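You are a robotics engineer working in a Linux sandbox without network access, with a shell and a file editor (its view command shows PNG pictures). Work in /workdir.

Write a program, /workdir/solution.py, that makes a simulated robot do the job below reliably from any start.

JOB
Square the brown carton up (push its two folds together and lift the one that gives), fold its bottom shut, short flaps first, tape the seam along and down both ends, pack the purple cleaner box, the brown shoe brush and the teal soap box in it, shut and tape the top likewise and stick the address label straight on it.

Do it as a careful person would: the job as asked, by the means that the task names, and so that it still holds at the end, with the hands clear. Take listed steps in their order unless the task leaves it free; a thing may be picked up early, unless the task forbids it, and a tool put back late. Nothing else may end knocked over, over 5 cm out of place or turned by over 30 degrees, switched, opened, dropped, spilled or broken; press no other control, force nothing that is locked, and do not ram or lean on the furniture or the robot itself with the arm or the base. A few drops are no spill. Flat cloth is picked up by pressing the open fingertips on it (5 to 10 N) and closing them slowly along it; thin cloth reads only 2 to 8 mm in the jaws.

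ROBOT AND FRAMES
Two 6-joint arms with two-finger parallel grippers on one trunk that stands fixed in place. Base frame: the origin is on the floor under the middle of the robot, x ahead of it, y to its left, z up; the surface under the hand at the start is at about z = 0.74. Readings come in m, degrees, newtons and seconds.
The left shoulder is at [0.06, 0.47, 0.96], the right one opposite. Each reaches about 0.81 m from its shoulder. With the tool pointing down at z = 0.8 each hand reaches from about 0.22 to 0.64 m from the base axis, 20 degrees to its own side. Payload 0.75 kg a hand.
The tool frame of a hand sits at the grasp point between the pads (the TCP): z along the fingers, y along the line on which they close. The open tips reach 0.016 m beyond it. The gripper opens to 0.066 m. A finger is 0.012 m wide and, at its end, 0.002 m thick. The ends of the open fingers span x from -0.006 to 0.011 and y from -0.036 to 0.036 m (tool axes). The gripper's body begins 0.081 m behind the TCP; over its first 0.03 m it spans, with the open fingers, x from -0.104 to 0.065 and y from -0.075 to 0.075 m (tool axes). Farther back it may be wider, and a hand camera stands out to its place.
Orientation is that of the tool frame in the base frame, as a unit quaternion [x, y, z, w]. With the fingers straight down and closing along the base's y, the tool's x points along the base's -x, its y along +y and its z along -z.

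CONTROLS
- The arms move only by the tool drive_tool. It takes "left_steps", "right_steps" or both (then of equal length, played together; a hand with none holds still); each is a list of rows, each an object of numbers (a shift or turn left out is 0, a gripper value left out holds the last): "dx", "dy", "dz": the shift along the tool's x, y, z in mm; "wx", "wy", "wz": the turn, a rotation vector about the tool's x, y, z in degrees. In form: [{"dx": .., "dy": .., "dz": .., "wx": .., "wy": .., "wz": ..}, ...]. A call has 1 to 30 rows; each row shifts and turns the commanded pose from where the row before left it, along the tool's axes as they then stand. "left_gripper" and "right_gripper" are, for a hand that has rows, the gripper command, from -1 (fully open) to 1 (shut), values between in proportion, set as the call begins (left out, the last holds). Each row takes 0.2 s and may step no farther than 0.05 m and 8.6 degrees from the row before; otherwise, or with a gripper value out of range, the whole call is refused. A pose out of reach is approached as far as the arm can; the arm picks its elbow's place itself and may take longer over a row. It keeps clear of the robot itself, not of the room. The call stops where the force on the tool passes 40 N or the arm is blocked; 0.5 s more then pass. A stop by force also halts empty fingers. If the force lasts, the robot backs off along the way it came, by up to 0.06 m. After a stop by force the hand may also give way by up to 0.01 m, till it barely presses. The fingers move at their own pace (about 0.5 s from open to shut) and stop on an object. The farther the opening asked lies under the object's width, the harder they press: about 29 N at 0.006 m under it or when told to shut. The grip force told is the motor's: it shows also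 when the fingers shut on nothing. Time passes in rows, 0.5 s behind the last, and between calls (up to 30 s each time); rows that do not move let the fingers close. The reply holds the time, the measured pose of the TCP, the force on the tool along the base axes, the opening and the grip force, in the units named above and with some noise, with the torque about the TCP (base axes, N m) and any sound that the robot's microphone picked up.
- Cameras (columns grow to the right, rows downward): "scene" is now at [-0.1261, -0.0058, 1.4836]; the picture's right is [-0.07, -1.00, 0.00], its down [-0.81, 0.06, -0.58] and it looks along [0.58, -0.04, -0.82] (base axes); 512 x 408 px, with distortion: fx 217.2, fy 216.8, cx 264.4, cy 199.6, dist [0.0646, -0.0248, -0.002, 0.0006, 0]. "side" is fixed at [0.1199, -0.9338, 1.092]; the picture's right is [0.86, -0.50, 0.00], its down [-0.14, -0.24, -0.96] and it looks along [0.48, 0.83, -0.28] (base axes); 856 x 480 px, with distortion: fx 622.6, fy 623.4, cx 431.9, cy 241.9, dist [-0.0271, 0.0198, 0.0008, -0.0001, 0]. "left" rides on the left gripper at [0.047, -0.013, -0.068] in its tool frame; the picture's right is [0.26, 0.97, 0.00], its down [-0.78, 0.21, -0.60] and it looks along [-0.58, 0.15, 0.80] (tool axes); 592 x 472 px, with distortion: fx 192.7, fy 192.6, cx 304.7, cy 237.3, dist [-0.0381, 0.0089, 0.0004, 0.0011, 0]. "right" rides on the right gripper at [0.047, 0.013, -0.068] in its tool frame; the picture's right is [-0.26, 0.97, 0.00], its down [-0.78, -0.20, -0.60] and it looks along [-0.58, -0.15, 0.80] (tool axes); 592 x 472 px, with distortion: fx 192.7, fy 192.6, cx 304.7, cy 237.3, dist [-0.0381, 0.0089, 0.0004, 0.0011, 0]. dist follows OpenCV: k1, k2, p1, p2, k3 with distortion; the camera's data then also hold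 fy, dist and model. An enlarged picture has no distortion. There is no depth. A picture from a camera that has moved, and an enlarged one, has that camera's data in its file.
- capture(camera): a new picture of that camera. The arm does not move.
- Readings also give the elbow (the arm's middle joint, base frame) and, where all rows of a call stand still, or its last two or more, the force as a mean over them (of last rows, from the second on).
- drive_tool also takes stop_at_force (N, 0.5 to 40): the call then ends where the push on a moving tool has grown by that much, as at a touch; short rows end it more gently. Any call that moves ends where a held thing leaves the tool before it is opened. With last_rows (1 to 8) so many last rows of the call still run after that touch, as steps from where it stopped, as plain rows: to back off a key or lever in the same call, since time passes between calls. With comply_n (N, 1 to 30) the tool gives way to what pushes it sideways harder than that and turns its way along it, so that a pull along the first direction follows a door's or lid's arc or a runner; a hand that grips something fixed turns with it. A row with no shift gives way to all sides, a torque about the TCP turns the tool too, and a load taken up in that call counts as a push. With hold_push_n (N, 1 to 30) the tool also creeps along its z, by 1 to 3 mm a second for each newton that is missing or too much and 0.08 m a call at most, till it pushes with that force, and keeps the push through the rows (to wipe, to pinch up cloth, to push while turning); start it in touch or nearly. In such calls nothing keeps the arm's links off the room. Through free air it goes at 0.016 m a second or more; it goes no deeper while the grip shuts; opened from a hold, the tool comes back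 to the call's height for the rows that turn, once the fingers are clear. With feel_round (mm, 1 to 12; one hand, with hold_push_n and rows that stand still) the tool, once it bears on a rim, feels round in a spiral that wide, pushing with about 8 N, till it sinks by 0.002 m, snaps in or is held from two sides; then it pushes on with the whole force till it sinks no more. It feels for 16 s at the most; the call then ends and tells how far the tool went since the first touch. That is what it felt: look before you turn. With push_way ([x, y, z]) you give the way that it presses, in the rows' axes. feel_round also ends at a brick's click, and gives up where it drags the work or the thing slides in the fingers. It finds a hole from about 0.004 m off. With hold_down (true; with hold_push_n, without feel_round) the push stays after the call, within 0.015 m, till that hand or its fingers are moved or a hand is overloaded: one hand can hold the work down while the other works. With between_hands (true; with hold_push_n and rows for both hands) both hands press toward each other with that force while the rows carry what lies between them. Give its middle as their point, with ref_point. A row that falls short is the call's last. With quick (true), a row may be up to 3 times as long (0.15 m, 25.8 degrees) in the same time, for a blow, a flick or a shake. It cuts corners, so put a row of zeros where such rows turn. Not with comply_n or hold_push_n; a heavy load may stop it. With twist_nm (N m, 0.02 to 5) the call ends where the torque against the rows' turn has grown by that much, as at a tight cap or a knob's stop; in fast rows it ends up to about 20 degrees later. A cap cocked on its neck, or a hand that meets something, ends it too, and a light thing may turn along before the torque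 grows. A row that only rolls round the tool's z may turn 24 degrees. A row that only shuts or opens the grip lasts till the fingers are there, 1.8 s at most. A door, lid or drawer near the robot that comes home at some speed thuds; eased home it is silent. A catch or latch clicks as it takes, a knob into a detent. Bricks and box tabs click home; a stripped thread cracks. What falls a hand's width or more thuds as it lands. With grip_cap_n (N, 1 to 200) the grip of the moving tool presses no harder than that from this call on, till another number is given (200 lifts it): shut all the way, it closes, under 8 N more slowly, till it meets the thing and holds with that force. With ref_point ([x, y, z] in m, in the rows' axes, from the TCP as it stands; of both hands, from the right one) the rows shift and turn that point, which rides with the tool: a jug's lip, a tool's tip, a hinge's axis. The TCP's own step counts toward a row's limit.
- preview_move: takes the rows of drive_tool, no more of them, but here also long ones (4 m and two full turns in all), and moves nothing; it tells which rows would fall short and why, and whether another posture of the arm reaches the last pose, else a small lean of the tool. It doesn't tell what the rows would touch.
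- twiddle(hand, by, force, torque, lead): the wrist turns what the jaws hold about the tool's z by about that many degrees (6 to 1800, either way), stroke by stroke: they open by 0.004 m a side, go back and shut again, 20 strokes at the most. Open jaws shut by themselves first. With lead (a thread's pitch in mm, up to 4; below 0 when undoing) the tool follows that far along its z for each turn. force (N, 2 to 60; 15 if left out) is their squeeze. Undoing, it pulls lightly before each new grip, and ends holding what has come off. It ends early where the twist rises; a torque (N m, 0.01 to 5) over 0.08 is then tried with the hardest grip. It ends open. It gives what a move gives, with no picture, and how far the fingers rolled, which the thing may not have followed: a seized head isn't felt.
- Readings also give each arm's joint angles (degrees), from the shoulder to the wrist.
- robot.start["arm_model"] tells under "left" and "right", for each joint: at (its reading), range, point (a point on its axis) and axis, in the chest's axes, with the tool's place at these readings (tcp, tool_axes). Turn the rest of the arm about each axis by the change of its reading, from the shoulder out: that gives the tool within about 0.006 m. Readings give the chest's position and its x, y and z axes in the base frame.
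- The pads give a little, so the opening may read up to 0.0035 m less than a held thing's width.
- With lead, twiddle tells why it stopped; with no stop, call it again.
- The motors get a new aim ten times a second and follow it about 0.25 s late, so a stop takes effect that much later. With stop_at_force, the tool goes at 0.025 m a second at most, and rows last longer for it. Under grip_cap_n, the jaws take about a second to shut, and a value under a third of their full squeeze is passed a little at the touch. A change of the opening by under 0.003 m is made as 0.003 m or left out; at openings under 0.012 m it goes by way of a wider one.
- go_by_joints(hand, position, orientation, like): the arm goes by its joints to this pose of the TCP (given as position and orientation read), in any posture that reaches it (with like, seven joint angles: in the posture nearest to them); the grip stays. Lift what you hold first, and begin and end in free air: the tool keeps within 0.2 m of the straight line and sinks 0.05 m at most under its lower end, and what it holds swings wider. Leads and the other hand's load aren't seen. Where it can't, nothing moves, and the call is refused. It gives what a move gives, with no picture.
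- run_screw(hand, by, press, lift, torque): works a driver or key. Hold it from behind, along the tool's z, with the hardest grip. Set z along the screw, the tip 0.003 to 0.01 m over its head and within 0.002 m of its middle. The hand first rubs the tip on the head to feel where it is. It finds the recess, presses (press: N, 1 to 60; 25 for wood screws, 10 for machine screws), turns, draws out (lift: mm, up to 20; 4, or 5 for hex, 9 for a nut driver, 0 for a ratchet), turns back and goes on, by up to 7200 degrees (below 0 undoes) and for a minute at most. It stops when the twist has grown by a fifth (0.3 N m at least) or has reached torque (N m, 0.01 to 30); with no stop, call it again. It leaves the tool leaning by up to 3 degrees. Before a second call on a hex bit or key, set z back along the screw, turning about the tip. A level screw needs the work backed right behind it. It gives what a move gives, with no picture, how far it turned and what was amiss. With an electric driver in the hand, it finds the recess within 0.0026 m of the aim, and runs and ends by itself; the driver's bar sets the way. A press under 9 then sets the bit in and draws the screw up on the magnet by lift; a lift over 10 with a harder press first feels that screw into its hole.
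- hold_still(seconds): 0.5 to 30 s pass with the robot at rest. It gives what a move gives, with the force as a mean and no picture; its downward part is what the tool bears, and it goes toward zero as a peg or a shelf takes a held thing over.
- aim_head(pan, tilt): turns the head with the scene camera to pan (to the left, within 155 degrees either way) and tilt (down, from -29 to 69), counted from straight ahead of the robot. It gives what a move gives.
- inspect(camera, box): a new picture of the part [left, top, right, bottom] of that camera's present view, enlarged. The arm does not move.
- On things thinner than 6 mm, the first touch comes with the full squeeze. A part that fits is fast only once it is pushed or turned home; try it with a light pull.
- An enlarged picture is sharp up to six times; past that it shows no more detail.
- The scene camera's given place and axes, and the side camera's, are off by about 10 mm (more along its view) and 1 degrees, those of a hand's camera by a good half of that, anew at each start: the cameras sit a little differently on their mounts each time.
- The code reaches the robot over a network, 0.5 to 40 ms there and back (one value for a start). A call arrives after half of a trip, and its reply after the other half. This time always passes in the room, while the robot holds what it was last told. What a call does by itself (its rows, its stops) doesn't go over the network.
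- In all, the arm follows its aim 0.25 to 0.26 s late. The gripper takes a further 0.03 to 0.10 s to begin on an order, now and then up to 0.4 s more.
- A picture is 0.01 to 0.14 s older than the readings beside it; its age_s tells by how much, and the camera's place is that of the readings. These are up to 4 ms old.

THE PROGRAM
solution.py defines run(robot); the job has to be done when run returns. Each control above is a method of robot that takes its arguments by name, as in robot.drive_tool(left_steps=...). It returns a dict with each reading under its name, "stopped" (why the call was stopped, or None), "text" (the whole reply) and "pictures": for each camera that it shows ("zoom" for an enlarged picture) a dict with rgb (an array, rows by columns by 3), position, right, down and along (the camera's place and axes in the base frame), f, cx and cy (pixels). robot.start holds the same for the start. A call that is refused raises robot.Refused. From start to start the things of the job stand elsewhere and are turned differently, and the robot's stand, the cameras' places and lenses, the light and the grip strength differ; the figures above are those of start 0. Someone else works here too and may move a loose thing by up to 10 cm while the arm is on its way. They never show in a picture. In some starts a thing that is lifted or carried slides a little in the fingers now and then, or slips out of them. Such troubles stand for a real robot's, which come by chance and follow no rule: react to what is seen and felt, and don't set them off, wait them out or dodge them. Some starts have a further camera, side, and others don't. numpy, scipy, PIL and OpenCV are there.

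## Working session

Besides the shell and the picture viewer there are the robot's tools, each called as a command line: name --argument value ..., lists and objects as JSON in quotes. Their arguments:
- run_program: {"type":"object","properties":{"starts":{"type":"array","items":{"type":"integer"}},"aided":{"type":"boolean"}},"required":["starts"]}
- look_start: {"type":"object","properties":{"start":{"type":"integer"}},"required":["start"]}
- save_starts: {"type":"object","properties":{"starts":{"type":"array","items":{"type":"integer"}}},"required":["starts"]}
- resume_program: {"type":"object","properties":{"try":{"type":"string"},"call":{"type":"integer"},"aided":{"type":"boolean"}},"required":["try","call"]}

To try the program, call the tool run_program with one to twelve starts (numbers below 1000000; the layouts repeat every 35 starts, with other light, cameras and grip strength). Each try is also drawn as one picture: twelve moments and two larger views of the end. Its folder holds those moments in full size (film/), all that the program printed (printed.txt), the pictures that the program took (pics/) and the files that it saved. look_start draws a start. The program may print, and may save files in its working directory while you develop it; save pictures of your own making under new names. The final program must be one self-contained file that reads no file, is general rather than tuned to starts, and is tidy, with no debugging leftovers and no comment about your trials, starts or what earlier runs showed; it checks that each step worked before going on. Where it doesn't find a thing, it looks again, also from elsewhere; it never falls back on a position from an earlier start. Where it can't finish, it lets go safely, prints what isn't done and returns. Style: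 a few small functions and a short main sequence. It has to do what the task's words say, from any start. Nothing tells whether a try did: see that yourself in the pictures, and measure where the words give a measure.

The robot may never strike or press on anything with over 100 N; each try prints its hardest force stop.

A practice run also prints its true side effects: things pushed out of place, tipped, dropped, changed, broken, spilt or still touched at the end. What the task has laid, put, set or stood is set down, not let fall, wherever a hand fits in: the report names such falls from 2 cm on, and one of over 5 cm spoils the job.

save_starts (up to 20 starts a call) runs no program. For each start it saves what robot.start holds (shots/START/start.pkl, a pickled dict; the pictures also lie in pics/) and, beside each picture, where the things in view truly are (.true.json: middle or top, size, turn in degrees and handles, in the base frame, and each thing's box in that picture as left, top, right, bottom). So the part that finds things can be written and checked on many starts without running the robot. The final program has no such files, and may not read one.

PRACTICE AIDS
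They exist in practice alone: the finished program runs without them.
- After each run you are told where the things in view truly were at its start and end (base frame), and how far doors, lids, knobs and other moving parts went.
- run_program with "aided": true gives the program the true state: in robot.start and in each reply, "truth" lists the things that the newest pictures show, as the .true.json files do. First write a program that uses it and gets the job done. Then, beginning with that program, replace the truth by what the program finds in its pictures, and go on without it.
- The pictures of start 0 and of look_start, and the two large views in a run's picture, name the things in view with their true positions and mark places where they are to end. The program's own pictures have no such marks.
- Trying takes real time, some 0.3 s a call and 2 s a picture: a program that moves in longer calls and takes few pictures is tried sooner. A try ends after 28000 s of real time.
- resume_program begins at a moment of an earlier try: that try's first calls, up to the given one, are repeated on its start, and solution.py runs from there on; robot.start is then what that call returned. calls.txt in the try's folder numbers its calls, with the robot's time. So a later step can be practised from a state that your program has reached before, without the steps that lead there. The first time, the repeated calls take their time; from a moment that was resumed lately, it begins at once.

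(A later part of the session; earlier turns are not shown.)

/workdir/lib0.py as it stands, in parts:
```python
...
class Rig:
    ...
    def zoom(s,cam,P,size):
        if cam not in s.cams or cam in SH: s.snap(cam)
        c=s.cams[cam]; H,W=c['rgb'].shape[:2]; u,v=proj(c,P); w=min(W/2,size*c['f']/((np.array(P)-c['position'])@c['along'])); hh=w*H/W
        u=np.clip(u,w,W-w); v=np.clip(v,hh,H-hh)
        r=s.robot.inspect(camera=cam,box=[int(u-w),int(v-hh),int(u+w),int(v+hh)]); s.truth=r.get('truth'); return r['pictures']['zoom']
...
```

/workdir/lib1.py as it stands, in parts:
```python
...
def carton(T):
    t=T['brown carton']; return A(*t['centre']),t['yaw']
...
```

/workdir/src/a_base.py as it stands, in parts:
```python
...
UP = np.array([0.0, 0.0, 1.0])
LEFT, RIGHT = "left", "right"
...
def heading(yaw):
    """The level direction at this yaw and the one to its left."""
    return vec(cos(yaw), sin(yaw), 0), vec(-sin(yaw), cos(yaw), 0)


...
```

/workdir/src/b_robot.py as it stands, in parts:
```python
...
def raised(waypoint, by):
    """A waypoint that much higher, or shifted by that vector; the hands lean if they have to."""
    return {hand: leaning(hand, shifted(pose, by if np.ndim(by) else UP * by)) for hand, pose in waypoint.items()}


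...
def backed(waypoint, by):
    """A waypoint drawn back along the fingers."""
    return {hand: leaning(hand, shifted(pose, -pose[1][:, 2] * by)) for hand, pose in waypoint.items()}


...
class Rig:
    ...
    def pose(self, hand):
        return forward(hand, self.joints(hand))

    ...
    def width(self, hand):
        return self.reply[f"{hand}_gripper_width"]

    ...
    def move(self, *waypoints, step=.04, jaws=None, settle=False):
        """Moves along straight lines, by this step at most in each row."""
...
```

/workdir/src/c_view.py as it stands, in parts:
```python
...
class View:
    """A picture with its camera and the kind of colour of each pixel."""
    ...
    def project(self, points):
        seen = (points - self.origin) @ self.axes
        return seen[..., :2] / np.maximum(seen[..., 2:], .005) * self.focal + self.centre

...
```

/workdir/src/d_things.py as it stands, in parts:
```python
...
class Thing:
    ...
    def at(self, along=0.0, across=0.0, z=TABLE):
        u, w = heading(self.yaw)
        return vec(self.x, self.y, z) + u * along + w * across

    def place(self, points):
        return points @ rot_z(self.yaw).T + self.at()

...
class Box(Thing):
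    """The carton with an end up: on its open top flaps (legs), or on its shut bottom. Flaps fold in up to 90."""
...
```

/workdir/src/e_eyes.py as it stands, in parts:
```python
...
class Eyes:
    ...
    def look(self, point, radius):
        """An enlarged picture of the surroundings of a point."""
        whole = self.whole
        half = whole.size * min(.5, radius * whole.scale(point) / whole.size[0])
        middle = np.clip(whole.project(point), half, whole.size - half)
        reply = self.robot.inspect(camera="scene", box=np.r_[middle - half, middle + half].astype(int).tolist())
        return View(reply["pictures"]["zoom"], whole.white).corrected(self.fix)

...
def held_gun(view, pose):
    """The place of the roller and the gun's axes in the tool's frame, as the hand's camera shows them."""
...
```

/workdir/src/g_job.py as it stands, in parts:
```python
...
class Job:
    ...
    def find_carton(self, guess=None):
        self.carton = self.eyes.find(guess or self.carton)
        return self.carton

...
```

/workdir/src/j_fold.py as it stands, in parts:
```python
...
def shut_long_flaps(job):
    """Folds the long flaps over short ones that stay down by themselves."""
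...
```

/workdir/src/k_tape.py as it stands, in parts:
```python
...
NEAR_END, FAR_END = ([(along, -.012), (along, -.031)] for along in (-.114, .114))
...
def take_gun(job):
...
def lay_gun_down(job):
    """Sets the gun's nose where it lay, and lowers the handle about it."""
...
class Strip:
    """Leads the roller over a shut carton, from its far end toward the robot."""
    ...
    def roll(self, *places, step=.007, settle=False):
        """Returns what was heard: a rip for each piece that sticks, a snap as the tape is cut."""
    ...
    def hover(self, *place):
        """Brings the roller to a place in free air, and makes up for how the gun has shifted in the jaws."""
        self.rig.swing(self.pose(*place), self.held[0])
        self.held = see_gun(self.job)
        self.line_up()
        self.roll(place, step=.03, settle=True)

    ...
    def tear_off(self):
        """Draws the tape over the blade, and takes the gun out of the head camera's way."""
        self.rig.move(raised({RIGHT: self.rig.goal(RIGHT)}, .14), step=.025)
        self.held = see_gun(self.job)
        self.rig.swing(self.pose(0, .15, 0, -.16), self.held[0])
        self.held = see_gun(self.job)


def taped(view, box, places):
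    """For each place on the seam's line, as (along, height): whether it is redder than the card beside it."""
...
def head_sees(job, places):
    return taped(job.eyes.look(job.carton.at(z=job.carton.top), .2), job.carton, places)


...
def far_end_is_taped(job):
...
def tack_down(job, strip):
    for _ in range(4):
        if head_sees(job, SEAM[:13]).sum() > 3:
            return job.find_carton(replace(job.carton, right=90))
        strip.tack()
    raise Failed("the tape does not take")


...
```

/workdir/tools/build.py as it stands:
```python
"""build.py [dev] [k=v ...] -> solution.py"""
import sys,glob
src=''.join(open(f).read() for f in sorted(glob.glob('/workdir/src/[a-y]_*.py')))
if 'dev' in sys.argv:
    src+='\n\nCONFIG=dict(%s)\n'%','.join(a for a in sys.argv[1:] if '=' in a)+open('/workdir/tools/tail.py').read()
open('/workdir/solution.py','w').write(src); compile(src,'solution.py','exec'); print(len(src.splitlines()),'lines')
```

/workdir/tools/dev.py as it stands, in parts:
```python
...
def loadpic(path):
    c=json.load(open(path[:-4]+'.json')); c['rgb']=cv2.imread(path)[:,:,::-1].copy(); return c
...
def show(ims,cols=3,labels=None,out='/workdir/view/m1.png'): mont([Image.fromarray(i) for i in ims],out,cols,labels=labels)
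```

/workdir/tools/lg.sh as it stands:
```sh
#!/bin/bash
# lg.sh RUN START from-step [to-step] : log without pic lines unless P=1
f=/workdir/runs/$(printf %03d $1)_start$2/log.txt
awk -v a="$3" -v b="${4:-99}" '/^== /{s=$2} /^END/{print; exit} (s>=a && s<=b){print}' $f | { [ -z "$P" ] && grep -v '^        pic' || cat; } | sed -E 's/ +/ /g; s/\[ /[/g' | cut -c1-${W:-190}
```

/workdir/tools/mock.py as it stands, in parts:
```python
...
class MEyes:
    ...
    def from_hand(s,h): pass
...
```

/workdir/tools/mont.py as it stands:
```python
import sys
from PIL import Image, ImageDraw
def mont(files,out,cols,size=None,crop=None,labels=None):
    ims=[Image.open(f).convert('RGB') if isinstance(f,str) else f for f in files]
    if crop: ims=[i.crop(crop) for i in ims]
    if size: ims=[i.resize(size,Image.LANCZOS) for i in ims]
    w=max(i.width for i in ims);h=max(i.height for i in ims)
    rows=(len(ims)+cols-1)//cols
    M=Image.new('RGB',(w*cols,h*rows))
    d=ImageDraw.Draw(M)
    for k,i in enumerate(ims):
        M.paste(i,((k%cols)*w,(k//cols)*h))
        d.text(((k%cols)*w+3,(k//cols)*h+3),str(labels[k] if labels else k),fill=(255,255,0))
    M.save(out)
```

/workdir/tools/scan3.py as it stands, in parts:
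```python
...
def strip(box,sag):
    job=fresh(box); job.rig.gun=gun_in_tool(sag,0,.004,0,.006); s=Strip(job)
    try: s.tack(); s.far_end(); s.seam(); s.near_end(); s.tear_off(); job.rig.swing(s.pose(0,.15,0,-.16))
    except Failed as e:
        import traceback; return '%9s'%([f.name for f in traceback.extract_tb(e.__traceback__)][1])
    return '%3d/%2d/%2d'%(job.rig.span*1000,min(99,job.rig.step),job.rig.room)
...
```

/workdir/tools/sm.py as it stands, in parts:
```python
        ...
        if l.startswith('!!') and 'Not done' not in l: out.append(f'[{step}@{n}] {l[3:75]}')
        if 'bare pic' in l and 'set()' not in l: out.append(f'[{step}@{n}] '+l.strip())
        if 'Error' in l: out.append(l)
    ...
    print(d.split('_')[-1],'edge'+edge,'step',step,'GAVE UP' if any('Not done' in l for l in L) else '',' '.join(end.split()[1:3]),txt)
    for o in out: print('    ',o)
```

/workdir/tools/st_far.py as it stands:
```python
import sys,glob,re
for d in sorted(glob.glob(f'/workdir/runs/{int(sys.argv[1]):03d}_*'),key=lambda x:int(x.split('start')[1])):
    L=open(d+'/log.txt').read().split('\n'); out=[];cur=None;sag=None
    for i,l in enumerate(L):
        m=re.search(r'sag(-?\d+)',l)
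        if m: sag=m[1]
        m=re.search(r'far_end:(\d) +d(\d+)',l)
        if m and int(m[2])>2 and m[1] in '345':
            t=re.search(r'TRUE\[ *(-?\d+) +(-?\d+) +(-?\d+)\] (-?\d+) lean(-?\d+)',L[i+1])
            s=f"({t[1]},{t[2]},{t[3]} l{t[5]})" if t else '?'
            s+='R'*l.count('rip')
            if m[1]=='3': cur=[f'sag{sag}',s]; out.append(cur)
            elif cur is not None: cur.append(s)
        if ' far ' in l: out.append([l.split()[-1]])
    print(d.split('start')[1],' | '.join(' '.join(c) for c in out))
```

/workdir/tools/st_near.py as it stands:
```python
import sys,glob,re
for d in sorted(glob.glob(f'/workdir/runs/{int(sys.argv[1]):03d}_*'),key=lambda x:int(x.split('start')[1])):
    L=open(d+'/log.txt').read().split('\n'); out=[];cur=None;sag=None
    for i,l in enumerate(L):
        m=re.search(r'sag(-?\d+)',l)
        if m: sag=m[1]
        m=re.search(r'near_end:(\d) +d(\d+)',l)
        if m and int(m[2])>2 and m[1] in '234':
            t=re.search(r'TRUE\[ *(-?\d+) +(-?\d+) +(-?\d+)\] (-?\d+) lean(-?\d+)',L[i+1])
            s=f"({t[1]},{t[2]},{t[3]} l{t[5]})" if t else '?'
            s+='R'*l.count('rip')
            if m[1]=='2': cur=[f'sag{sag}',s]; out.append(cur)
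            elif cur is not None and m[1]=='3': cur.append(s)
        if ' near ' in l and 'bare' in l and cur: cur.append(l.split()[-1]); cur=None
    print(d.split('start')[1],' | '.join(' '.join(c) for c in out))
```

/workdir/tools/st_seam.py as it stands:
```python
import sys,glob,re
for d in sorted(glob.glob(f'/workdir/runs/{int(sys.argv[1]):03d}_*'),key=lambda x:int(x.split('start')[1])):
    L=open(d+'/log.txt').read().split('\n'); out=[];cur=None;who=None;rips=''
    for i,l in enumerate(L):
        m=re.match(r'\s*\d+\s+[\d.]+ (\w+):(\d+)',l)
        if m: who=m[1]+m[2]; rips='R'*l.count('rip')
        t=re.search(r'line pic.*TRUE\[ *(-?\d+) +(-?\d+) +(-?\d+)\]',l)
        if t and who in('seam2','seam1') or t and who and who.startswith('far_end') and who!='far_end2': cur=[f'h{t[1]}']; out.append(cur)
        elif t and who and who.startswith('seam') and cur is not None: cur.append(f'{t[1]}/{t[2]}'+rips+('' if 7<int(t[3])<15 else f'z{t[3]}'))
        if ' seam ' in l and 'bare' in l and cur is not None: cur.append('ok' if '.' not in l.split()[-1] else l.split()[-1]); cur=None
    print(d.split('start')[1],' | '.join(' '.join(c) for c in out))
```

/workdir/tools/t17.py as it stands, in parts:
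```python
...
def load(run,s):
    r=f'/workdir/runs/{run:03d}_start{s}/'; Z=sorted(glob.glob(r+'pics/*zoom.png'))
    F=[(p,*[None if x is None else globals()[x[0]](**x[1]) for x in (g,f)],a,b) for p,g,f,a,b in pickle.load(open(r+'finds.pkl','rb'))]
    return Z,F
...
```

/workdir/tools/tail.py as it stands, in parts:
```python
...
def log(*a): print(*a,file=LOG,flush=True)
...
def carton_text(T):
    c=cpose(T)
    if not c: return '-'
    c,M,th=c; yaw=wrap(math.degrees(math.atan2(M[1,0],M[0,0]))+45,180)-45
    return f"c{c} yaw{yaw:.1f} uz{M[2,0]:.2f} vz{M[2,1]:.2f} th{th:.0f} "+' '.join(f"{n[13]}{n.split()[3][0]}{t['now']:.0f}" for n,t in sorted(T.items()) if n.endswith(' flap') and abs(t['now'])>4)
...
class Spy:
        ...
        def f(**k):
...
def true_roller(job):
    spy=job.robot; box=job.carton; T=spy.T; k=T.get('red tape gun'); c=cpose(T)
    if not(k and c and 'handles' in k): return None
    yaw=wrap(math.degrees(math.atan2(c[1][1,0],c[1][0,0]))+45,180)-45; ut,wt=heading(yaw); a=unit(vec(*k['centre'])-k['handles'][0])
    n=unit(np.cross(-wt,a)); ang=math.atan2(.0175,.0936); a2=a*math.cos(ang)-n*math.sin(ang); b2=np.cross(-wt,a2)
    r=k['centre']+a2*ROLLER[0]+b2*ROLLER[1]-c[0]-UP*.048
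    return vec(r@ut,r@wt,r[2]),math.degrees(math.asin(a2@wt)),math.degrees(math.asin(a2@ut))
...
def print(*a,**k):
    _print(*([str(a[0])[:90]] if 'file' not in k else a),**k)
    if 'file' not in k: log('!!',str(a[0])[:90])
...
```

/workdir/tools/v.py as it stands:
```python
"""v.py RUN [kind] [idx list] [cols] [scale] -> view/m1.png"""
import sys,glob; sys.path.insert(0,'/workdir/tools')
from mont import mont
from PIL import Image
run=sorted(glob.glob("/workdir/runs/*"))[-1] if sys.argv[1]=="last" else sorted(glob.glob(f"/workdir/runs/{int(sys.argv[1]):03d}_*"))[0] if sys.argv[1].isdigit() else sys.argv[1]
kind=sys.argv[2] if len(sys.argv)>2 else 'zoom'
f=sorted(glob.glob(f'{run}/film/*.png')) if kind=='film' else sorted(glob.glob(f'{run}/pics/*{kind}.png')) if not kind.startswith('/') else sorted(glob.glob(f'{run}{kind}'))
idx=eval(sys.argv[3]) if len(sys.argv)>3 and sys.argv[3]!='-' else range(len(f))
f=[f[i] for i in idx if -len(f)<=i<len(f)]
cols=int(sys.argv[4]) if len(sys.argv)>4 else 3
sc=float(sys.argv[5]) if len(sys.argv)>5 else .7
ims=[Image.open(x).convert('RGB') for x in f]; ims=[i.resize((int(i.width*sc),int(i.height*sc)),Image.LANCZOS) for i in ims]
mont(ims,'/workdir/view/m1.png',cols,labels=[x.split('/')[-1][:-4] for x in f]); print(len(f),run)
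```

```bash
cd /workdir/tools; sed -i "s/if 'bare pic' in l and 'set()' not in l: out.append(f'\[{step}@{n}\] '+l.strip())/if 'bare pic' in l and ' tack ' not in l and '.' in l.split()[-1]: out.append(f'[{step}@{n}] '+' '.join(l.split()[-2:]))/; s/    for o in out: print('    ',o)/    if out: print('    ','; '.join(out))/" sm.py; python sm.py 86; python st_far.py 86; echo; python st_near.py 86; grep -H "GUN pic" ../runs/086*/log.txt | cut -c1-250
```

```text
start19 edge 0.239 step 16  541 789.6 label dyaw 2 at -1,-38 z[0.835, 0.836]
start20 edge 0.236 step 6 GAVE UP 507 718.3 label dyaw 37 at 153,173 z[0.814, 0.816]
     [1@67] park: the jaws did not close on the thing; [6@304] far ..; [6@304] seal_bottom: no tape on the far end; [6@372] far ..; [6@372] seal_bottom: no tape on the far end; [6@445] far ..; [6@445] seal_bottom: no tape on the far end; [6@499] seal_bottom: stopped in row 14 (right hand): the held thing left the too
start21 edge 0.248 step 16  556 815.7 label dyaw -0 at 3,-39 z[0.835, 0.837]
start22 edge 0.245 step 16  600 842.0 label dyaw 2 at 2,-36 z[0.835, 0.835]
     [6@260] near ..; [6@296] near .#
start23 edge 0.239 step 16  591 836.4 label dyaw 1 at 1,-30 z[0.835, 0.835]
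     [1@55] park: the jaws did not close on the thing; [1@69] park: stopped in row 7 (left hand): the held thing left the tool; the co
start24 edge 0.293 step 16  927 1269.8 label dyaw 2 at 1,-37 z[0.835, 0.836]
     [6@274] near ..; [6@309] near .#; [6@330] near .#; [6@350] near .#; [6@373] seal_bottom: no tape on the near end; [6@419] near .#; [6@440] near .#; [6@461] near .#; [6@481] near .#; [6@503] seal_bottom: no tape on the near end; [13@815] far .#; [13@815] seal_top: no tape on the far end
start25 edge 0.233 step 16  532 785.5 label dyaw 2 at 3,-37 z[0.835, 0.837]
start26 edge 0.293 step 16  588 842.3 label dyaw 1 at -2,-43 z[0.835, 0.835]
     [6@254] near ..; [6@289] near .#
start27 edge 0.242 step 16  554 767.7 label dyaw 3 at 2,-38 z[0.835, 0.835]
     [11@365] pack: the jaws did not close on the thing
start28 edge 0.290 step 16  589 852.3 label dyaw 2 at 4,-37 z[0.835, 0.837]
     [3@138] stand_up: a pose is out of reach; [9@309] pack: there is no room for the hand round the cleaner box; [9@332] pack: there is no room for the hand round the cleaner box
start29 edge 0.278 step 16  609 882.3 label dyaw 1 at 1,-39 z[0.835, 0.835]
     [6@269] near ..; [6@291] near .#; [13@449] seal_top: stopped in row 6 (right hand): the held thing left the tool; t
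start30 edge 0.230 step 16  562 802.8 label dyaw 1 at 2,-34 z[0.835, 0.837]
19 sag37 (149,-16,56 l-0) (145,-4,-33 l-6) (118,9,29 l1)RR | ## | sag42 (140,-14,57 l-1) (144,7,-32 l-6) (123,14,34 l2)RR | ##
20 sag43 (143,-2,55 l4) (147,5,-33 l-5) (119,3,30 l1)R | sag48 (156,-7,52 l7) (153,3,-35 l-3) (135,8,22 l4)R | .. | end | sag49 (162,-182,37 l-35) | sag49 (146,-5,49 l8) (145,7,-26 l-4) (125,2,26 l2)R | .. | end | sag50 (165,-182,37 l-32) | sag50 (149,-10,48 l9) (149,2,-35 l-4) (128,1,26 l2)R | .. | end | sag50 (162,-184,40 l-33) | sag50 (146,-11,51 l11) (144,0,-34 l-5) (117,-3,27 l-1)RR
21 sag43 (146,-14,52 l9) (149,4,-34 l-4) (122,5,29 l2)RR | ## | sag13 (136,-6,59 l-3) (135,4,-32 l-6) (108,8,35 l-1)RR | ##
22 sag42 (146,-10,52 l8) (152,6,-32 l-4) (126,19,28 l3)R | sag41 (150,-3,48 l7) (148,12,-35 l-5) (131,1,31 l3)R | ## | sag32 (144,-16,55 l-3) (142,1,-33 l-6) (116,15,32 l-0)RR | ##
23 sag45 (140,-10,54 l12) (148,4,-36 l-4) (118,12,25 l1)RR | ## | sag44 (140,-12,59 l2) (149,6,-39 l-3) (122,15,21 l2)RRR | ##
24 sag46 (158,-14,61 l20) (146,7,-33 l4) (117,6,28 l8)R | sag42 (153,-4,53 l15) (146,5,-28 l2) (120,12,31 l7)R | ## | ## | ## | sag46 (147,-8,59 l18) (152,12,-41 l8) (124,11,27 l12) | sag48 (153,-1,47 l20) (148,2,-37 l8) (117,9,29 l11)R | .# | end | sag50 (139,-204,49 l-27) | sag50 (150,1,49 l18) (147,4,-34 l8) (118,0,30 l13)RR | ##
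25 sag48 (145,-14,57 l7) (151,3,-36 l-3) (120,10,29 l1)RR | ## | sag17 (135,-4,55 l-3) (138,3,-30 l-6) (109,2,28 l-0)RR | ##
26 sag9 (142,-15,56 l-2) (146,10,-32 l-4) (121,15,28 l1) | sag40 (142,-6,52 l10) (146,3,-34 l-3) (124,19,29 l4)R | ## | sag42 (145,-11,58 l14) (148,1,-38 l2) (119,13,25 l6)RR | ##
27 sag48 (143,-13,59 l6) (147,-5,-39 l-4) (110,1,32 l0)RR | ## | sag46 (143,-15,56 l-1) (142,-1,-30 l-4) (109,8,30 l-0)RR | ##
28 degrees) | sag43 (148,-14,49 l18) (144,-2,-35 l1) (117,11,32 l7)RR | ## | sag45 (145,-15,54 l6) (135,-1,-35 l-7) (116,9,31 l0)RR | ##
29 sag10 (142,-5,57 l-2) (144,8,-34 l-5) (116,11,32 l1)RR | ## | sag38 (140,-12,57 l-2) (141,-1,-34 l-5) (110,2,34 l-1)RR | ##
30 sag46 (140,-18,58 l3) (144,-2,-33 l-4) (115,9,28 l1)RR | ## | sag18 (141,-8,56 l-1) (141,3,-33 l-5) (115,7,28 l0)RR | ##

19 
20 
21 
22 
23 
24 
25 
26 
27 
28 
29 
30 
../runs/086_start20/log.txt:     GUN pic145 None c[ 0.351 -0.065  0.861] yaw-19.8 uz-0.00 vz-1.00 th89 bb91 fb90 lb98 rb101
../runs/086_start23/log.txt:     GUN pic31 {'centre': [0.481, -0.517, 0.769], 'size': [0.307, 0.125, 0.058], 'yaw': 18.0, 'tilt': 0, 'handles': [[0.397, -0.563, 0.769]]} c[ 0.401 -0.223  0.746] yaw-122.8 uz-0.00 vz-0.00 th2 
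../runs/086_start29/log.txt:     GUN pic127 {'centre': [0.476, -0.497, 0.769], 'size': [0.307, 0.125, 0.058], 'yaw': 16.0, 'tilt': 0, 'handles': [[0.391, -0.539, 0.769]]} c[ 0.374 -0.075  0.787] yaw-13.8 uz-0.00 vz1.00 th89 bt50 fb90 ft52 lt88 rt88
```

```bash
cd /workdir/tools; sed -i "s/in '234'/in '456'/; s/m\[1\]=='2'/m[1]=='4'/; s/m\[1\]=='3'/m[1]=='5'/" st_near.py; python st_near.py 86; python st_seam.py 86 | cut -c1-150; bash lg.sh 86 20 6 6 | grep -v "^ [0-9]* [0-9.]* [a-z_]*:[0-9]* d[12] " | sed -n 14,70p | cut -c1-130 | sed 's/ bb9.*//'
```

```text
19 sag37 (-134,-2,-12 l67) (-129,-21,-58 l59)R ## | sag42 (-141,6,-2 l68) (-129,-14,-37 l63)R ##
20 sag43 (-136,6,-2 l67) (-128,-12,-57 l57)R ##
21 sag44 (-140,5,-8 l67) (-126,-13,-51 l60)R ## | sag15 (-146,4,-13 l66) (-126,1,-42 l64)RR ##
22 sag46 (-133,-2,-1 l68) (-82,-1,9 l77)R .. | sag46 (-141,-6,-13 l68) (-129,-46,-49 l60)R .# | sag47 (-137,-4,-3 l67) (-127,-7,-45 l62)RR ## | sag32 (-139,8,-7 l67) (-129,-4,-48 l61)RR ##
23 sag40 (-141,-2,-10 l66) (-125,-15,-51 l61)RR ## | sag41 (-144,8,-12 l67) (-129,-6,-40 l63)R ##
24 sag36 (-137,5,-4 l67) (-127,-5,-61 l56) .. | sag48 (-134,6,-11 l67) (-129,-15,-63 l55)R .# | sag55 (-125,8,4 l68) (-70,10,11 l78)RR .# | sag57 (-127,10,-22 l68) (-134,-26,-76 l53)R .# | sag51 (-136,7,-5 l67) (-129,-14,-61 l56)R .# | sag48 (-133,15,-7 l68) (-128,-2,-50 l60) .# | sag46 (-130,18,6 l68) (-73,25,12 l77) .# | sag46 (-130,15,-16 l68) (-131,-13,-65 l54) .# | sag52 (-134,7,-3 l67) (-127,-9,-57 l57)RR ## | sag43 (-135,6,-5 l68) (-127,-14,-58 l58)RRR ##
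25 sag48 (-132,6,-3 l68) (-126,4,-46 l62)RR ## | sag10 (-142,9,-5 l68) (-125,6,-28 l68)R ##
26 sag20 (-147,-2,-18 l65) (-127,-5,-62 l58) .. | sag42 (-138,6,-14 l68) (-128,-19,-59 l59)R .# | sag47 (-139,11,-4 l67) (-131,-36,-59 l58)R ## | sag41 (-138,5,-8 l68) (-126,0,-54 l61)RR ##
27 sag49 (-138,1,-8 l67) (-126,-8,-55 l60)R ## | sag47 (-148,6,-13 l66) (-127,4,-44 l63)R ##
28 sag43 (-143,-1,-11 l65) (-126,-8,-49 l60)R ## | sag42 (-148,11,-10 l65) (-126,4,-46 l62)R ##
29 sag-3 (-142,6,8 l72) (-96,12,10 l79) .. | sag21 (-145,-2,-22 l67) (-126,-2,-46 l63)R .# | sag33 (-139,-1,-9 l67) (-129,-20,-60 l58)R ## | sag37 (-142,6,-9 l67) (-126,4,-47 l63)RR ##
30 sag46 (-134,2,-5 l67) (-126,-9,-54 l58)RR ## | sag19 (-146,6,-11 l66) (-126,7,-30 l66)R ##
19 h150 94/10z23 91/-4R 39/-5R -10/-3R -60/1R -108/-2R ok | h142 100/9z28 71/-9R 23/-1R -24/3R -73/4R -122/-5Rz3 ok
20 h143 96/-2z27 86/0R 36/-6R -13/-5R -62/-2R -109/0R ok | h158 ok | h146 ok | h148 ok | h145 ok
21 h146 102/6z28 89/3R 40/1R -12/8R -59/5R -106/3R ok | h136 84/4z29 84/-1R 36/0R -11/8R -60/5R -116/3Rz7 ok
22 h146 102/17z25 82/4R 32/-2R -15/-3R -66/-2R -117/-1R ok | h152 ok | h143 92/15z28 90/-1R 41/-4R -7/-1R -57/2R -106/3R ok
23 h139 97/11z25 81/-2R 30/-3R -15/-3R -65/-3R -116/-6R ok | h142 97/9z19 81/-4R 33/-7R -17/-4R -66/-6R -117/-4Rz7 ok
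24 h157 98/6z26 95/-7R 49/-7RR 2/-3R -43/-3R -95/-8R ok | h153 ok | h149 95/6z23 94/-4R 50/-1R 1/2R -44/0R -93/0R ok | h153 ok | h151 ok
25 h146 99/8z25 87/1R 41/3R -8/6R -56/6R -105/6R ok | h136 84/2z23 86/-3R 42/-6R -7/-3R -57/-2R -105/3R ok
26 h144 93/9z24 99/0R 47/3R -2/4R -49/3R -98/4R ok | h145 ok | h144 93/7z24 91/2R 41/2R -8/1R -57/7R -103/5R ok
27 h143 92/3z29 90/-5R 39/-1R -7/1R -54/-3R -104/-2R ok | h143 85/3z27 90/-4R 40/-4R -10/5R -56/1R -104/2R ok
28 h148 87/4z30 90/-10R 43/-10R -10/-3R -53/-2R -105/2R ok | h147 93/5z26 71/-11R 27/-4R -21/2R -71/2R -120/-6Rz3 ok
29 h140 91/3z27 86/4R 38/1R -9/3R -58/6R -106/6R ok | h140 85/-1z30 78/-1R 30/2R -15/7R -63/7R -119/3Rz7 ok
30 h140 93/5z23 92/-2R 44/0R -4/1R -55/2R -102/-1R ok | h139 89/5z26 87/2R 39/6R -11/5R -59/4R -114/6R ok
 184 284.4 take_gun:4 d3 R[-1 -1 1] w55 F6 
 185 285.9 take_gun:5 d4 R[0 -1 -1] w55 F6 
 186 287.2 take_gun:6 d3 R[0 -1 -1] w22 F8 
 187 289.9 take_gun:8 d11 R[-2 -1 -7] w22 F13 
 find pic51 seal:6 carton (0.347 -0.088 -18) right56 err[-2 -3 0] | c[0.349 -0.085 0.861] yaw-18.8 uz-0.00 vz-1.00 th89
 gun cap4 sag49 skew0 roller[0.137 0.034 0.14 ] [-8 -6 5]
 bare pic52 tack .............
 191 297.1 tack:2 d30 R[110 -223 -101] w22 F23 
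 roller pic53 TRUE[93 -192 86] 0 lean-36
 193 300.7 tack:2 d15 R[1 1 -10] w22 F10 
 roller pic54 TRUE[58 -28 113] -3 lean4
 gun cap5 sag49 skew0 roller[0.136 0.036 0.138] [-6 -2 8]
 line pic55 [55 -24 122] -1 > [55 -26 122] -2 TRUE[60 -26 114] -2 lean5
 roller pic56 TRUE[62 -23 109] -1 lean3
 201 304.8 tack:3 d3 R[2 0 -1] w22 F25 
 roller pic57 TRUE[63 -13 65] -0 lean-0
 gun cap6 sag50 skew-0 roller[0.136 0.032 0.142] [-3 -2 7]
 line pic58 [66 -9 71] 1 > [66 -15 71] -1 TRUE[65 -13 64] -0 lean0
 roller pic59 TRUE[58 -14 68] 0 lean-1
 207 312.1 tack:4 d26 R[0 0 21] w23 F20 heard: rip, rip, rip 
 roller pic60 TRUE[-54 -13 11] -4 lean-6
 gun cap7 sag43 skew6 roller[0.146 0.053 0.123] [-3 0 5]
 210 314.7 tack:7 d8 R[-1 -1 -1] w22 F27 heard: snap 
 roller pic61 TRUE[-39 -5 151] -0 lean2
 bare pic62 tack ....#########
 find pic63 tack_down:3 carton (0.349 -0.087 -18) err[-1 -4 0] | c[0.35 -0.083 0.861] yaw-18.8 uz-0.00 vz-1.00 th89
 214 316.7 far_end:3 d6 R[0 -1 -5] w22 F28 
 roller pic64 TRUE[143 -2 55] -1 lean4
 gun cap8 sag50 skew1 roller[0.136 0.036 0.143] [-2 -1 6]
 line pic65 [146 2 60] 1 > [146 -7 60] -1 TRUE[143 -2 56] -1 lean4
 roller pic66 TRUE[145 0 55] -0 lean4
 221 320.6 far_end:4 d5 R[2 0 2] w22 F4 
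 roller pic67 TRUE[147 5 -33] 1 lean-5
 225 327.1 far_end:5 d22 R[-2 2 -3] w22 F25 heard: rip 
 roller pic68 TRUE[119 3 30] 0 lean1
 find pic69 far_end:6 carton (0.348 -0.087 -18) err[-2 -4 0] | c[0.35 -0.083 0.861] yaw-18.9 uz-0.00 vz-1.00 th89
 gun cap9 sag50 skew-2 roller[0.139 0.027 0.146] [0 -1 5]
 line pic70 [101 6 31] 2 > [101 -1 31] -0 TRUE[96 -2 27] -1 lean1
 233 332.2 seam:5 d7 R[0 2 19] w22 F22 heard: snap, rip 
 line pic71 [95 6 13] 2 > [95 0 13] 0 TRUE[86 0 12] 0 lean-2
 235 334.3 seam:5 d7 R[1 3 17] w22 F19 heard: rip 
 line pic72 [45 7 11] 2 > [45 -4 11] -1 TRUE[36 -6 11] -1 lean-3
 237 336.3 seam:5 d7 R[0 2 16] w22 F18 heard: rip 
 line pic73 [-3 6 10] 2 > [-3 -2 10] -0 TRUE[-13 -5 11] -1 lean-3
 239 338.3 seam:5 d7 R[1 3 15] w22 F17 heard: rip 
 line pic74 [-50 6 9] 2 > [-50 -1 9] -0 TRUE[-62 -2 11] 0 lean-4
 241 340.4 seam:5 d7 R[1 3 14] w22 F17 heard: rip 
 line pic75 [-97 5 8] 2 > [-97 5 8] 2 TRUE[-109 0 11] 1 lean-4
 243 342.0 seam:9 d5 R[-1 2 0] w22 F21 
 244 345.7 near_end:3 d16 R[1 2 -4] w22 F2 
 roller pic76 TRUE[-117 5 29] 3 lean63
 gun cap10 sag43 skew1 roller[0.153 0.036 0.128] [-5 2 1]
 line pic77 [-121 13 30] 3 > [-121 4 30] 1 TRUE[-118 4 29] 3 lean63
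 roller pic78 TRUE[-109 -3 34] 1 lean66
 252 351.0 near_end:4 d8 R[0 0 3] w22 F3 
 roller pic79 TRUE[-136 6 -2] 2 lean67
 254 353.8 near_end:5 d11 R[-7 2 3] w25 F6 heard: rip 
```

```bash
cd /workdir/tools; grep "far \.\." ../runs/086_start20/log.txt; python - <<'E'
import re,subprocess
c=[int(x)-1 for x in re.findall(r'cap(\d+) far',open('/workdir/runs/086_start20/log.txt').read())]
subprocess.run(['python','v.py','/workdir/runs/086_start20','right',str(c),'3','.7'])
E
```

```text
     bare piccap18 far ..
     bare piccap25 far ..
     bare piccap32 far ..
3 /workdir/runs/086_start20
```

View /workdir/view/m1.png

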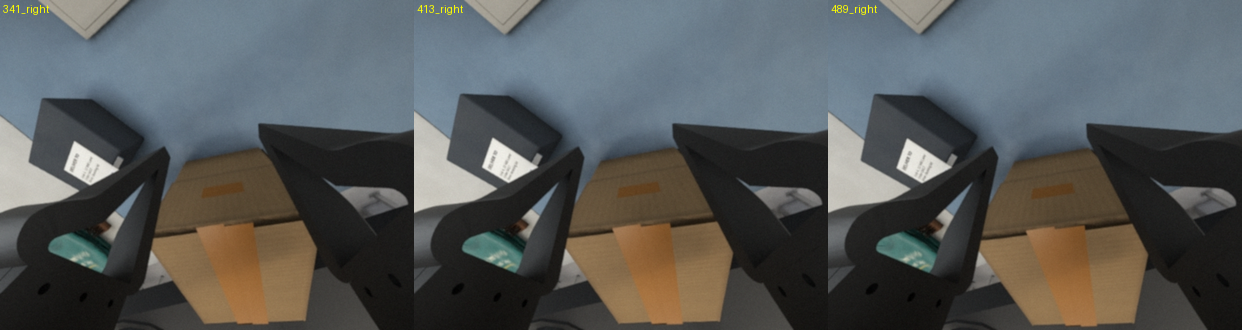

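```bash
cd /workdir/tools; cat dev.py | head -40; sed -n '/^class View/,/^def climb/p' ../src/c_view.py
```

```text
"""loads the parts of the program into one namespace"""
import glob,sys,pickle,json,numpy as np,cv2
np.set_printoptions(precision=3,suppress=True,linewidth=200)
sys.path.insert(0,'/workdir/tools')
for _f in sorted(glob.glob('/workdir/src/[a-y]_*.py')): exec(compile(open(_f).read(),_f,'exec'))
from mont import mont
from PIL import Image
PAL=np.array([(90,130,200),(235,235,235),(20,20,20),(190,160,110),(255,140,0),(255,0,0),(160,0,200),(0,200,160),(110,50,20)],np.uint8)
def loadpic(path):
    c=json.load(open(path[:-4]+'.json')); c['rgb']=cv2.imread(path)[:,:,::-1].copy(); return c
def draw(view,*sets,kinds=False,k=1):
    im=cv2.resize(PAL[view.kind] if kinds else view.rgb,None,fx=k,fy=k,interpolation=cv2.INTER_NEAREST if kinds else cv2.INTER_CUBIC)
    for solids,col in zip(sets,((0,255,0),(255,255,0),(0,255,255))):
        for c in solids:
            px=np.round((np.clip(view.project(c),-4000,4000)*k+(k-1)/2)*16).astype(np.int32); cv2.polylines(im,[cv2.convexHull(px)],True,col,1,cv2.LINE_AA,4)
    return im
def show(ims,cols=3,labels=None,out='/workdir/view/m1.png'): mont([Image.fromarray(i) for i in ims],out,cols,labels=labels)
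class View:
    """A picture with its camera and the kind of colour of each pixel."""

    def __init__(self, picture, white=vec(220, 220, 220)):
        self.rgb = picture["rgb"]
        self.origin = vec(*picture["position"])
        self.axes = np.column_stack([picture[k] for k in ("right", "down", "along")])
        self.focal = vec(picture["f"], picture.get("fy", picture["f"]))
        self.centre = vec(picture["cx"], picture["cy"])
        self.size = vec(*self.rgb.shape[1::-1])
        if picture.get("dist") is not None:
            K = np.array([[self.focal[0], 0, self.centre[0]], [0, self.focal[1], self.centre[1]], [0, 0, 1]])
            self.rgb = cv2.undistort(self.rgb, K, vec(*picture["dist"]))
        self.white = white_of(self.rgb, white)
        colour = (cv2.GaussianBlur(self.rgb.astype(np.float32), (0, 0), .9) + 2) / self.white
        self.light = colour.mean(2)
        self.hue = np.log(colour[..., ::2] / colour[..., 1:2])
        away = [((self.hue - h) ** 2).sum(2) for h in HUES.values()]
        self.kind = np.array(list(HUES))[np.argmin(away, 0)]
        self.kind[(self.kind == WOOD) & (self.light > .45)] = CARD
        for kind, least in ((PALE, .52), (MAT, .34)):
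            self.kind[(self.kind == kind) & (self.light < least)] = DARK
        self.kind[self.light < .08] = DARK

    def corrected(self, fix):
        """This view with its camera shifted by fix[:3] and turned by fix[3:]."""
        view = copy.copy(self)
        view.origin, view.axes = self.origin + fix[:3], turn(fix[3:]) @ self.axes
        return view

    def project(self, points):
        seen = (points - self.origin) @ self.axes
        return seen[..., :2] / np.maximum(seen[..., 2:], .005) * self.focal + self.centre

    def scale(self, point):
        """Pixels to the metre at this point."""
        return self.focal[0] / max((point - self.origin) @ self.axes[:, 2], .03)

    def on_level(self, pixel, z):
        ray = self.axes @ np.append((pixel - self.centre) / self.focal, 1)
        return self.origin + ray * (z - self.origin[2]) / ray[2]

    def sample(self, image, points):
        columns, rows = np.clip(np.round(self.project(points)), 0, self.size - 1).astype(int).T
        return image[rows, columns].T

    def votes(self, pro, contra, fill=0):
        """+1 where the colour speaks for a thing, -1 where against it, 0 where it may be hidden."""
        yes = np.isin(self.kind, pro).astype(np.uint8)
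        yes = cv2.morphologyEx(yes, cv2.MORPH_CLOSE, disc(fill)) if fill else yes
        return np.where(yes, 1, -1 * np.isin(self.kind, contra)).astype(np.float32)

    def outline(self, solids):
        """The silhouette of some convex solids, each given by its corners."""
        mask = np.zeros(self.kind.shape, np.uint8)
        for corners in solids:
            pixels = np.round(np.clip(self.project(corners), -4000, 4000) * 16).astype(np.int32)
            cv2.fillConvexPoly(mask, cv2.convexHull(pixels), 1, cv2.LINE_8, 4)
        return mask

    def score(self, votes, solids):
        return cv2.sumElems(votes * self.outline(solids))[0]


def climb(score, start, steps, rounds=5):
```

```bash
cd /workdir/tools; cat > t32.py <<'E'
"""t32.py RUN far|near : rectified end walls, 2 px/mm, lines every 10 mm"""
from dev import *
import re
ims=[];lab=[]; kind=sys.argv[2]; only=eval(sys.argv[3]) if len(sys.argv)>3 else None
for d in sorted(glob.glob(f'/workdir/runs/{int(sys.argv[1]):03d}_*')):
    s=int(d.split('start')[1])
    if only and s not in only: continue
    try: T=pickle.load(open(d+'/taped.pkl','rb'))
    except Exception: continue
    caps=[int(x)-1 for x in re.findall(r'cap(\d+) far',open(d+'/log.txt').read())]
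    R=sorted(glob.glob(d+'/pics/*right.png')); Z=sorted(glob.glob(d+'/pics/*zoom.png')); k=0
    for hand,pic,o,ax,white,b,places,res in T:
        if len(places)!=2 or hand!=(kind=='far'): continue
        v=View(loadpic(R[caps[k]] if hand else Z[pic]),white); k+=1; v.origin,v.axes=o,ax; box=Box(**b)
        A,H=np.meshgrid(np.arange(-.04,.04,.0005),np.arange(.01,-.075,-.0005)); u,w=heading(box.yaw)
        P=box.at(places[0][0],0,box.top)+A[...,None]*w+H[...,None]*UP; px=v.project(P).astype(np.float32)
        im=cv2.remap(v.rgb,px[...,0],px[...,1],cv2.INTER_LINEAR); im=np.clip(im*(110/im.mean()),0,255).astype(np.uint8)
        for y in range(20,170,20): im[y,:12]=255; im[y,-12:]=255
        ims.append(im); lab.append(f"{s} {'B' if box.legs else 'T'} "+''.join('.#'[int(x)] for x in res))
show(ims,8,lab); print(len(ims))
E
python t32.py 86 far
```

```text
Traceback (most recent call last):
  File "/workdir/tools/t32.py", line 14, in <module>
    v=View(loadpic(R[caps[k]] if hand else Z[pic]),white); k+=1; v.origin,v.axes=o,ax; box=Box(**b)
                   ~^^^^^^^^^
IndexError: list index out of range
```

View /workdir/view/m1.png

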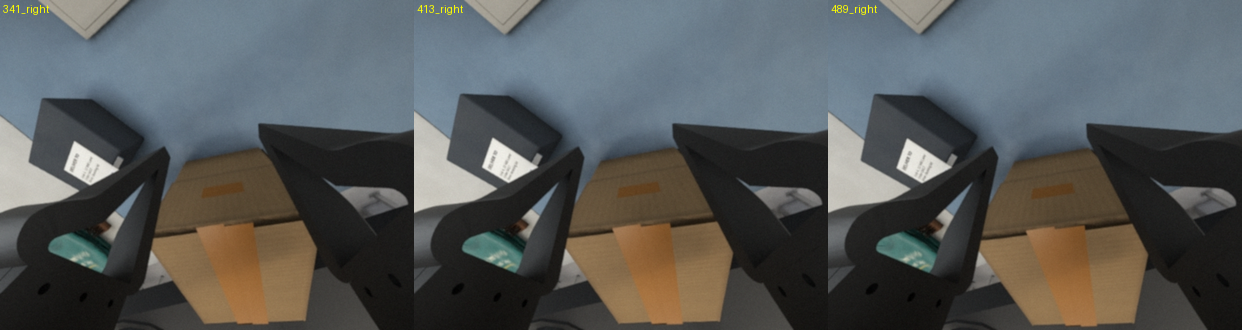

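```bash
cd /workdir/tools; python - <<'E'
s=open('t32.py').read()
s=s.replace("caps=[int(x)-1 for x in re.findall(r'cap(\\d+) far',open(d+'/log.txt').read())]\n","pass\n")
s=s.replace("Z=sorted(glob.glob(d+'/pics/*zoom.png')); k=0","Z=sorted(glob.glob(d+'/pics/*zoom.png'),key=num); k=0; R=sorted(R,key=num); J=[json.load(open(f[:-4]+'.json')) for f in R]")
s=s.replace("v=View(loadpic(R[caps[k]] if hand else Z[pic]),white); k+=1;","k=next(i for i in range(k+1,len(J)) if np.linalg.norm(J[i]['position']-o)<.035 and ax[:,2]@J[i]['along']>.98) if hand else 0\n        v=View(loadpic(R[k] if hand else Z[pic]),white);")
s=s.replace("ims=[];","num=lambda f:int(f.split('/')[-1].split('_')[0])\nims=[];")
open('t32.py','w').write(s)
E
python t32.py 86 far
```

```text
28
```

View /workdir/view/m1.png

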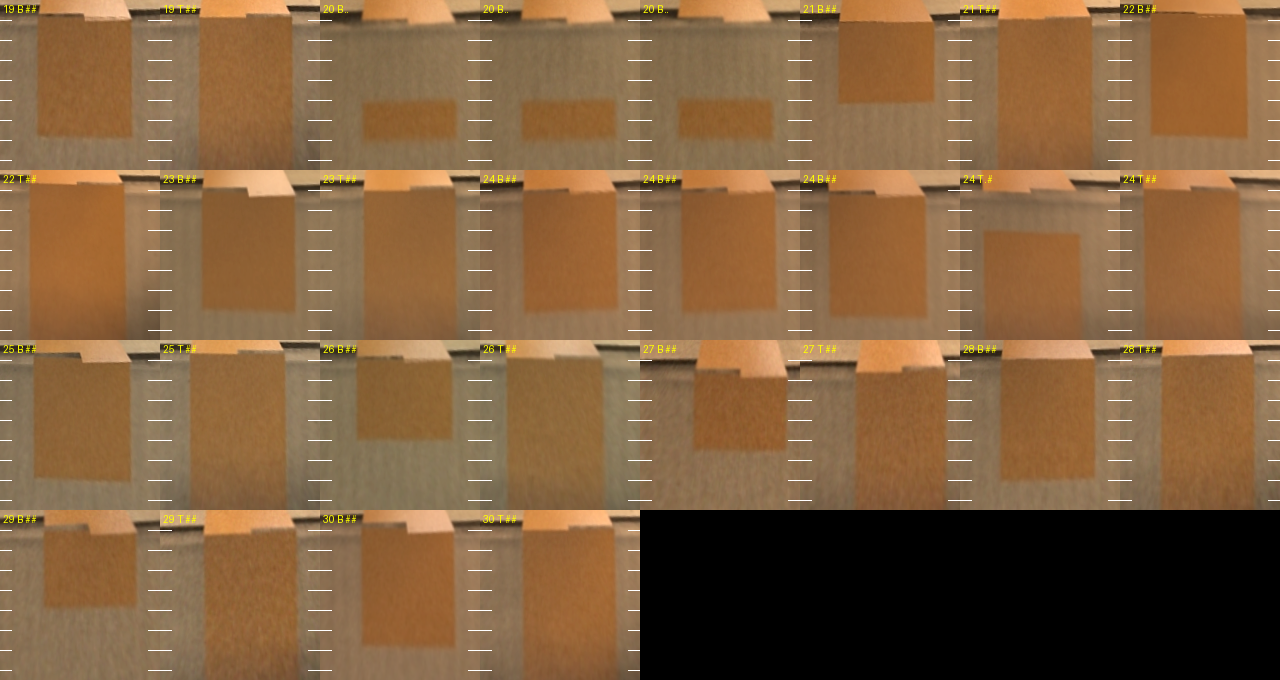

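```bash
cd /workdir/tools; sed -i 's/np.arange(.01,-.075,-.0005)/np.arange(.01,-.095,-.0005)/; s/range(20,170,20)/range(20,210,20)/' t32.py; python t32.py 86 near "[19,20,21,22,24,25,26,29]"
```

```text
35
```

View /workdir/view/m1.png

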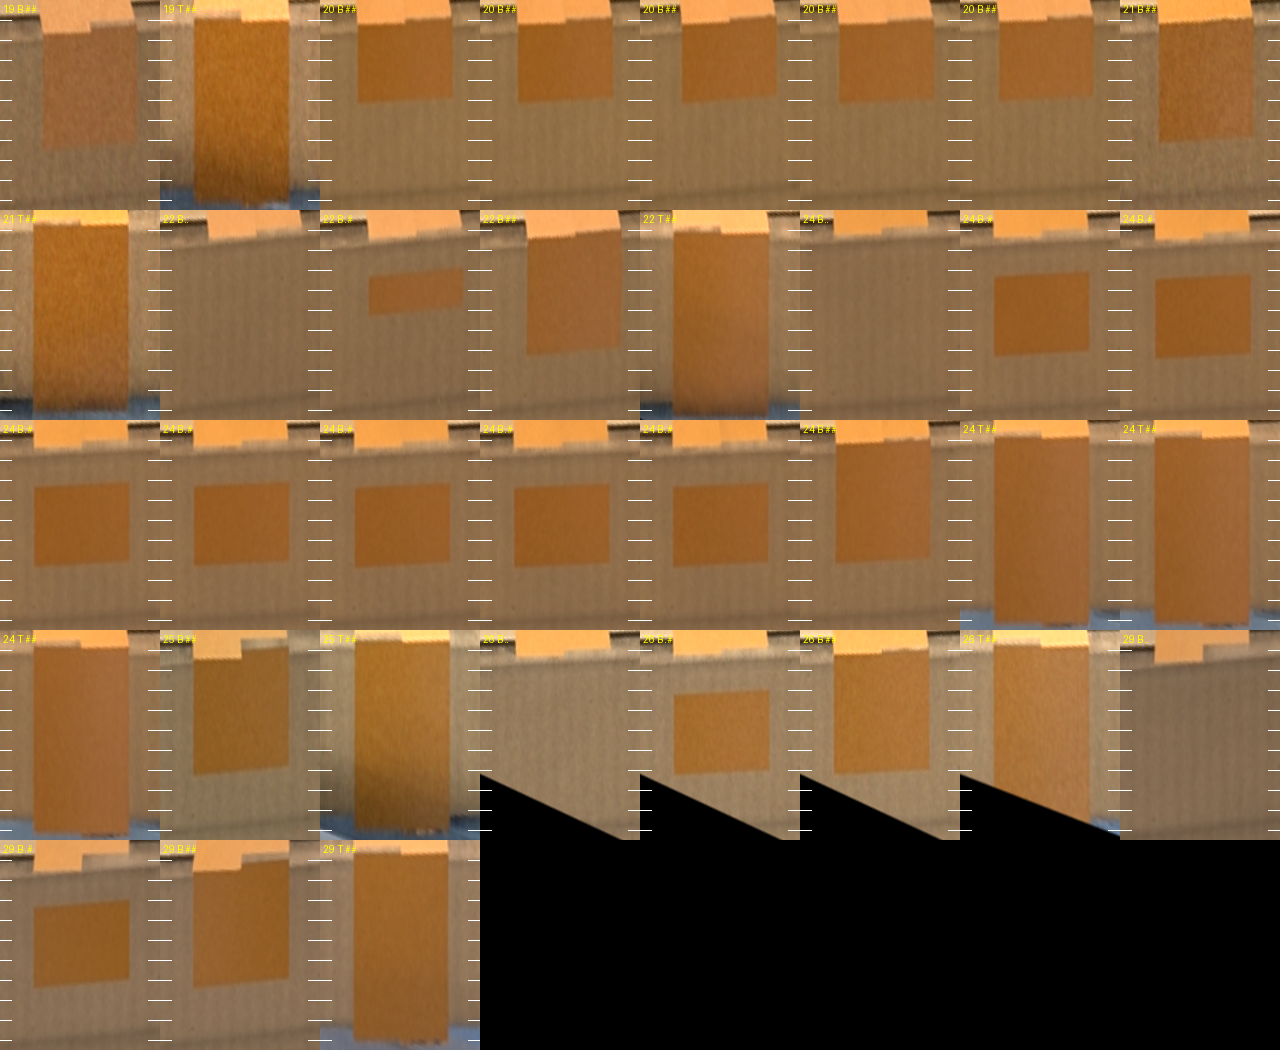

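```bash
cd /workdir/tools
ls ../runs/086_start20/pics | grep -c side; grep "== 6" ../runs/086_start{20,24,26}/log.txt; cat > exp.py <<'E'
def probe(job,strip,*place):
    h=strip.roll(place,step=.007); spy=job.robot; job.eyes.look(job.carton.at(z=.83),.27); t=true_roller(job); rig=job.rig
    held=held_gun(job.eyes.from_hand(RIGHT),rig.pose(RIGHT)); u,w=heading(job.carton.yaw); R=rig.pose(RIGHT)[1]
    log(f'P {[round(1000*place[0]),round(1000*place[1]),place[2]]} pic{spy.pics} TRUE{np.round(1000*t[0]).astype(int)} {t[1]:.0f} lean{t[2]:.1f} armlean{math.degrees(math.asin(R@strip.held[1][:,0]@u)):.1f} skew{math.degrees(math.asin(held[1][1,0])):.0f} sag{math.degrees(math.asin(held[1][2,0])):.0f} w{1000*rig.width(RIGHT):.1f} F{np.array(rig.reply["right_contact_force"])@u:.0f} T{np.array(rig.reply["right_ft_torque"])@w:.2f}',h,carton_text(spy.T)[:48])
def e_far(job):
    shut_long_flaps(job); take_gun(job); job.find_carton(); strip=Strip(job); tack_down(job,strip)
    strip.hover(.15,.06,0); strip.roll((.147,-.04,-4),step=.035,settle=True)
    for a in np.arange(.135,.086,-.006): probe(job,strip,a,-.04,-8)
    for z in np.arange(-.034,.015,.006): probe(job,strip,.087,z,-8)
    strip.roll((.116,.02,-5),(.116,.035,0))
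    strip.hover(-.11,.04,68); strip.roll((-.142,.02,68),(-.14,-.008,68,.004),step=.01)
    for a in np.arange(-.134,-.095,.006): probe(job,strip,a,-.007,70,.006)
    for z in np.arange(-.013,-.04,-.006): probe(job,strip,-.098,z,70,.006)
    strip.roll((-.136,-.024,70),(-.14,-.006,70),step=.012); strip.tear_off(); job.find_carton(); head_sees(job,NEAR_END)
    lay_gun_down(job); lifted=raised({LEFT:job.rig.pose(LEFT)},.02); job.rig.move(lifted,raised(backed(lifted,.07),.02),step=.02); far_end_is_taped(job)
E
python build.py dev src=86 'exp="e_far"'
```

```text
4
../runs/086_start20/log.txt:== 6 seal_bottom after call 170 t=255.3 real 280
../runs/086_start24/log.txt:== 6 seal_bottom after call 177 t=252.9 real 359
../runs/086_start26/log.txt:== 6 seal_bottom after call 157 t=239.8 real 265
2096 lines
```

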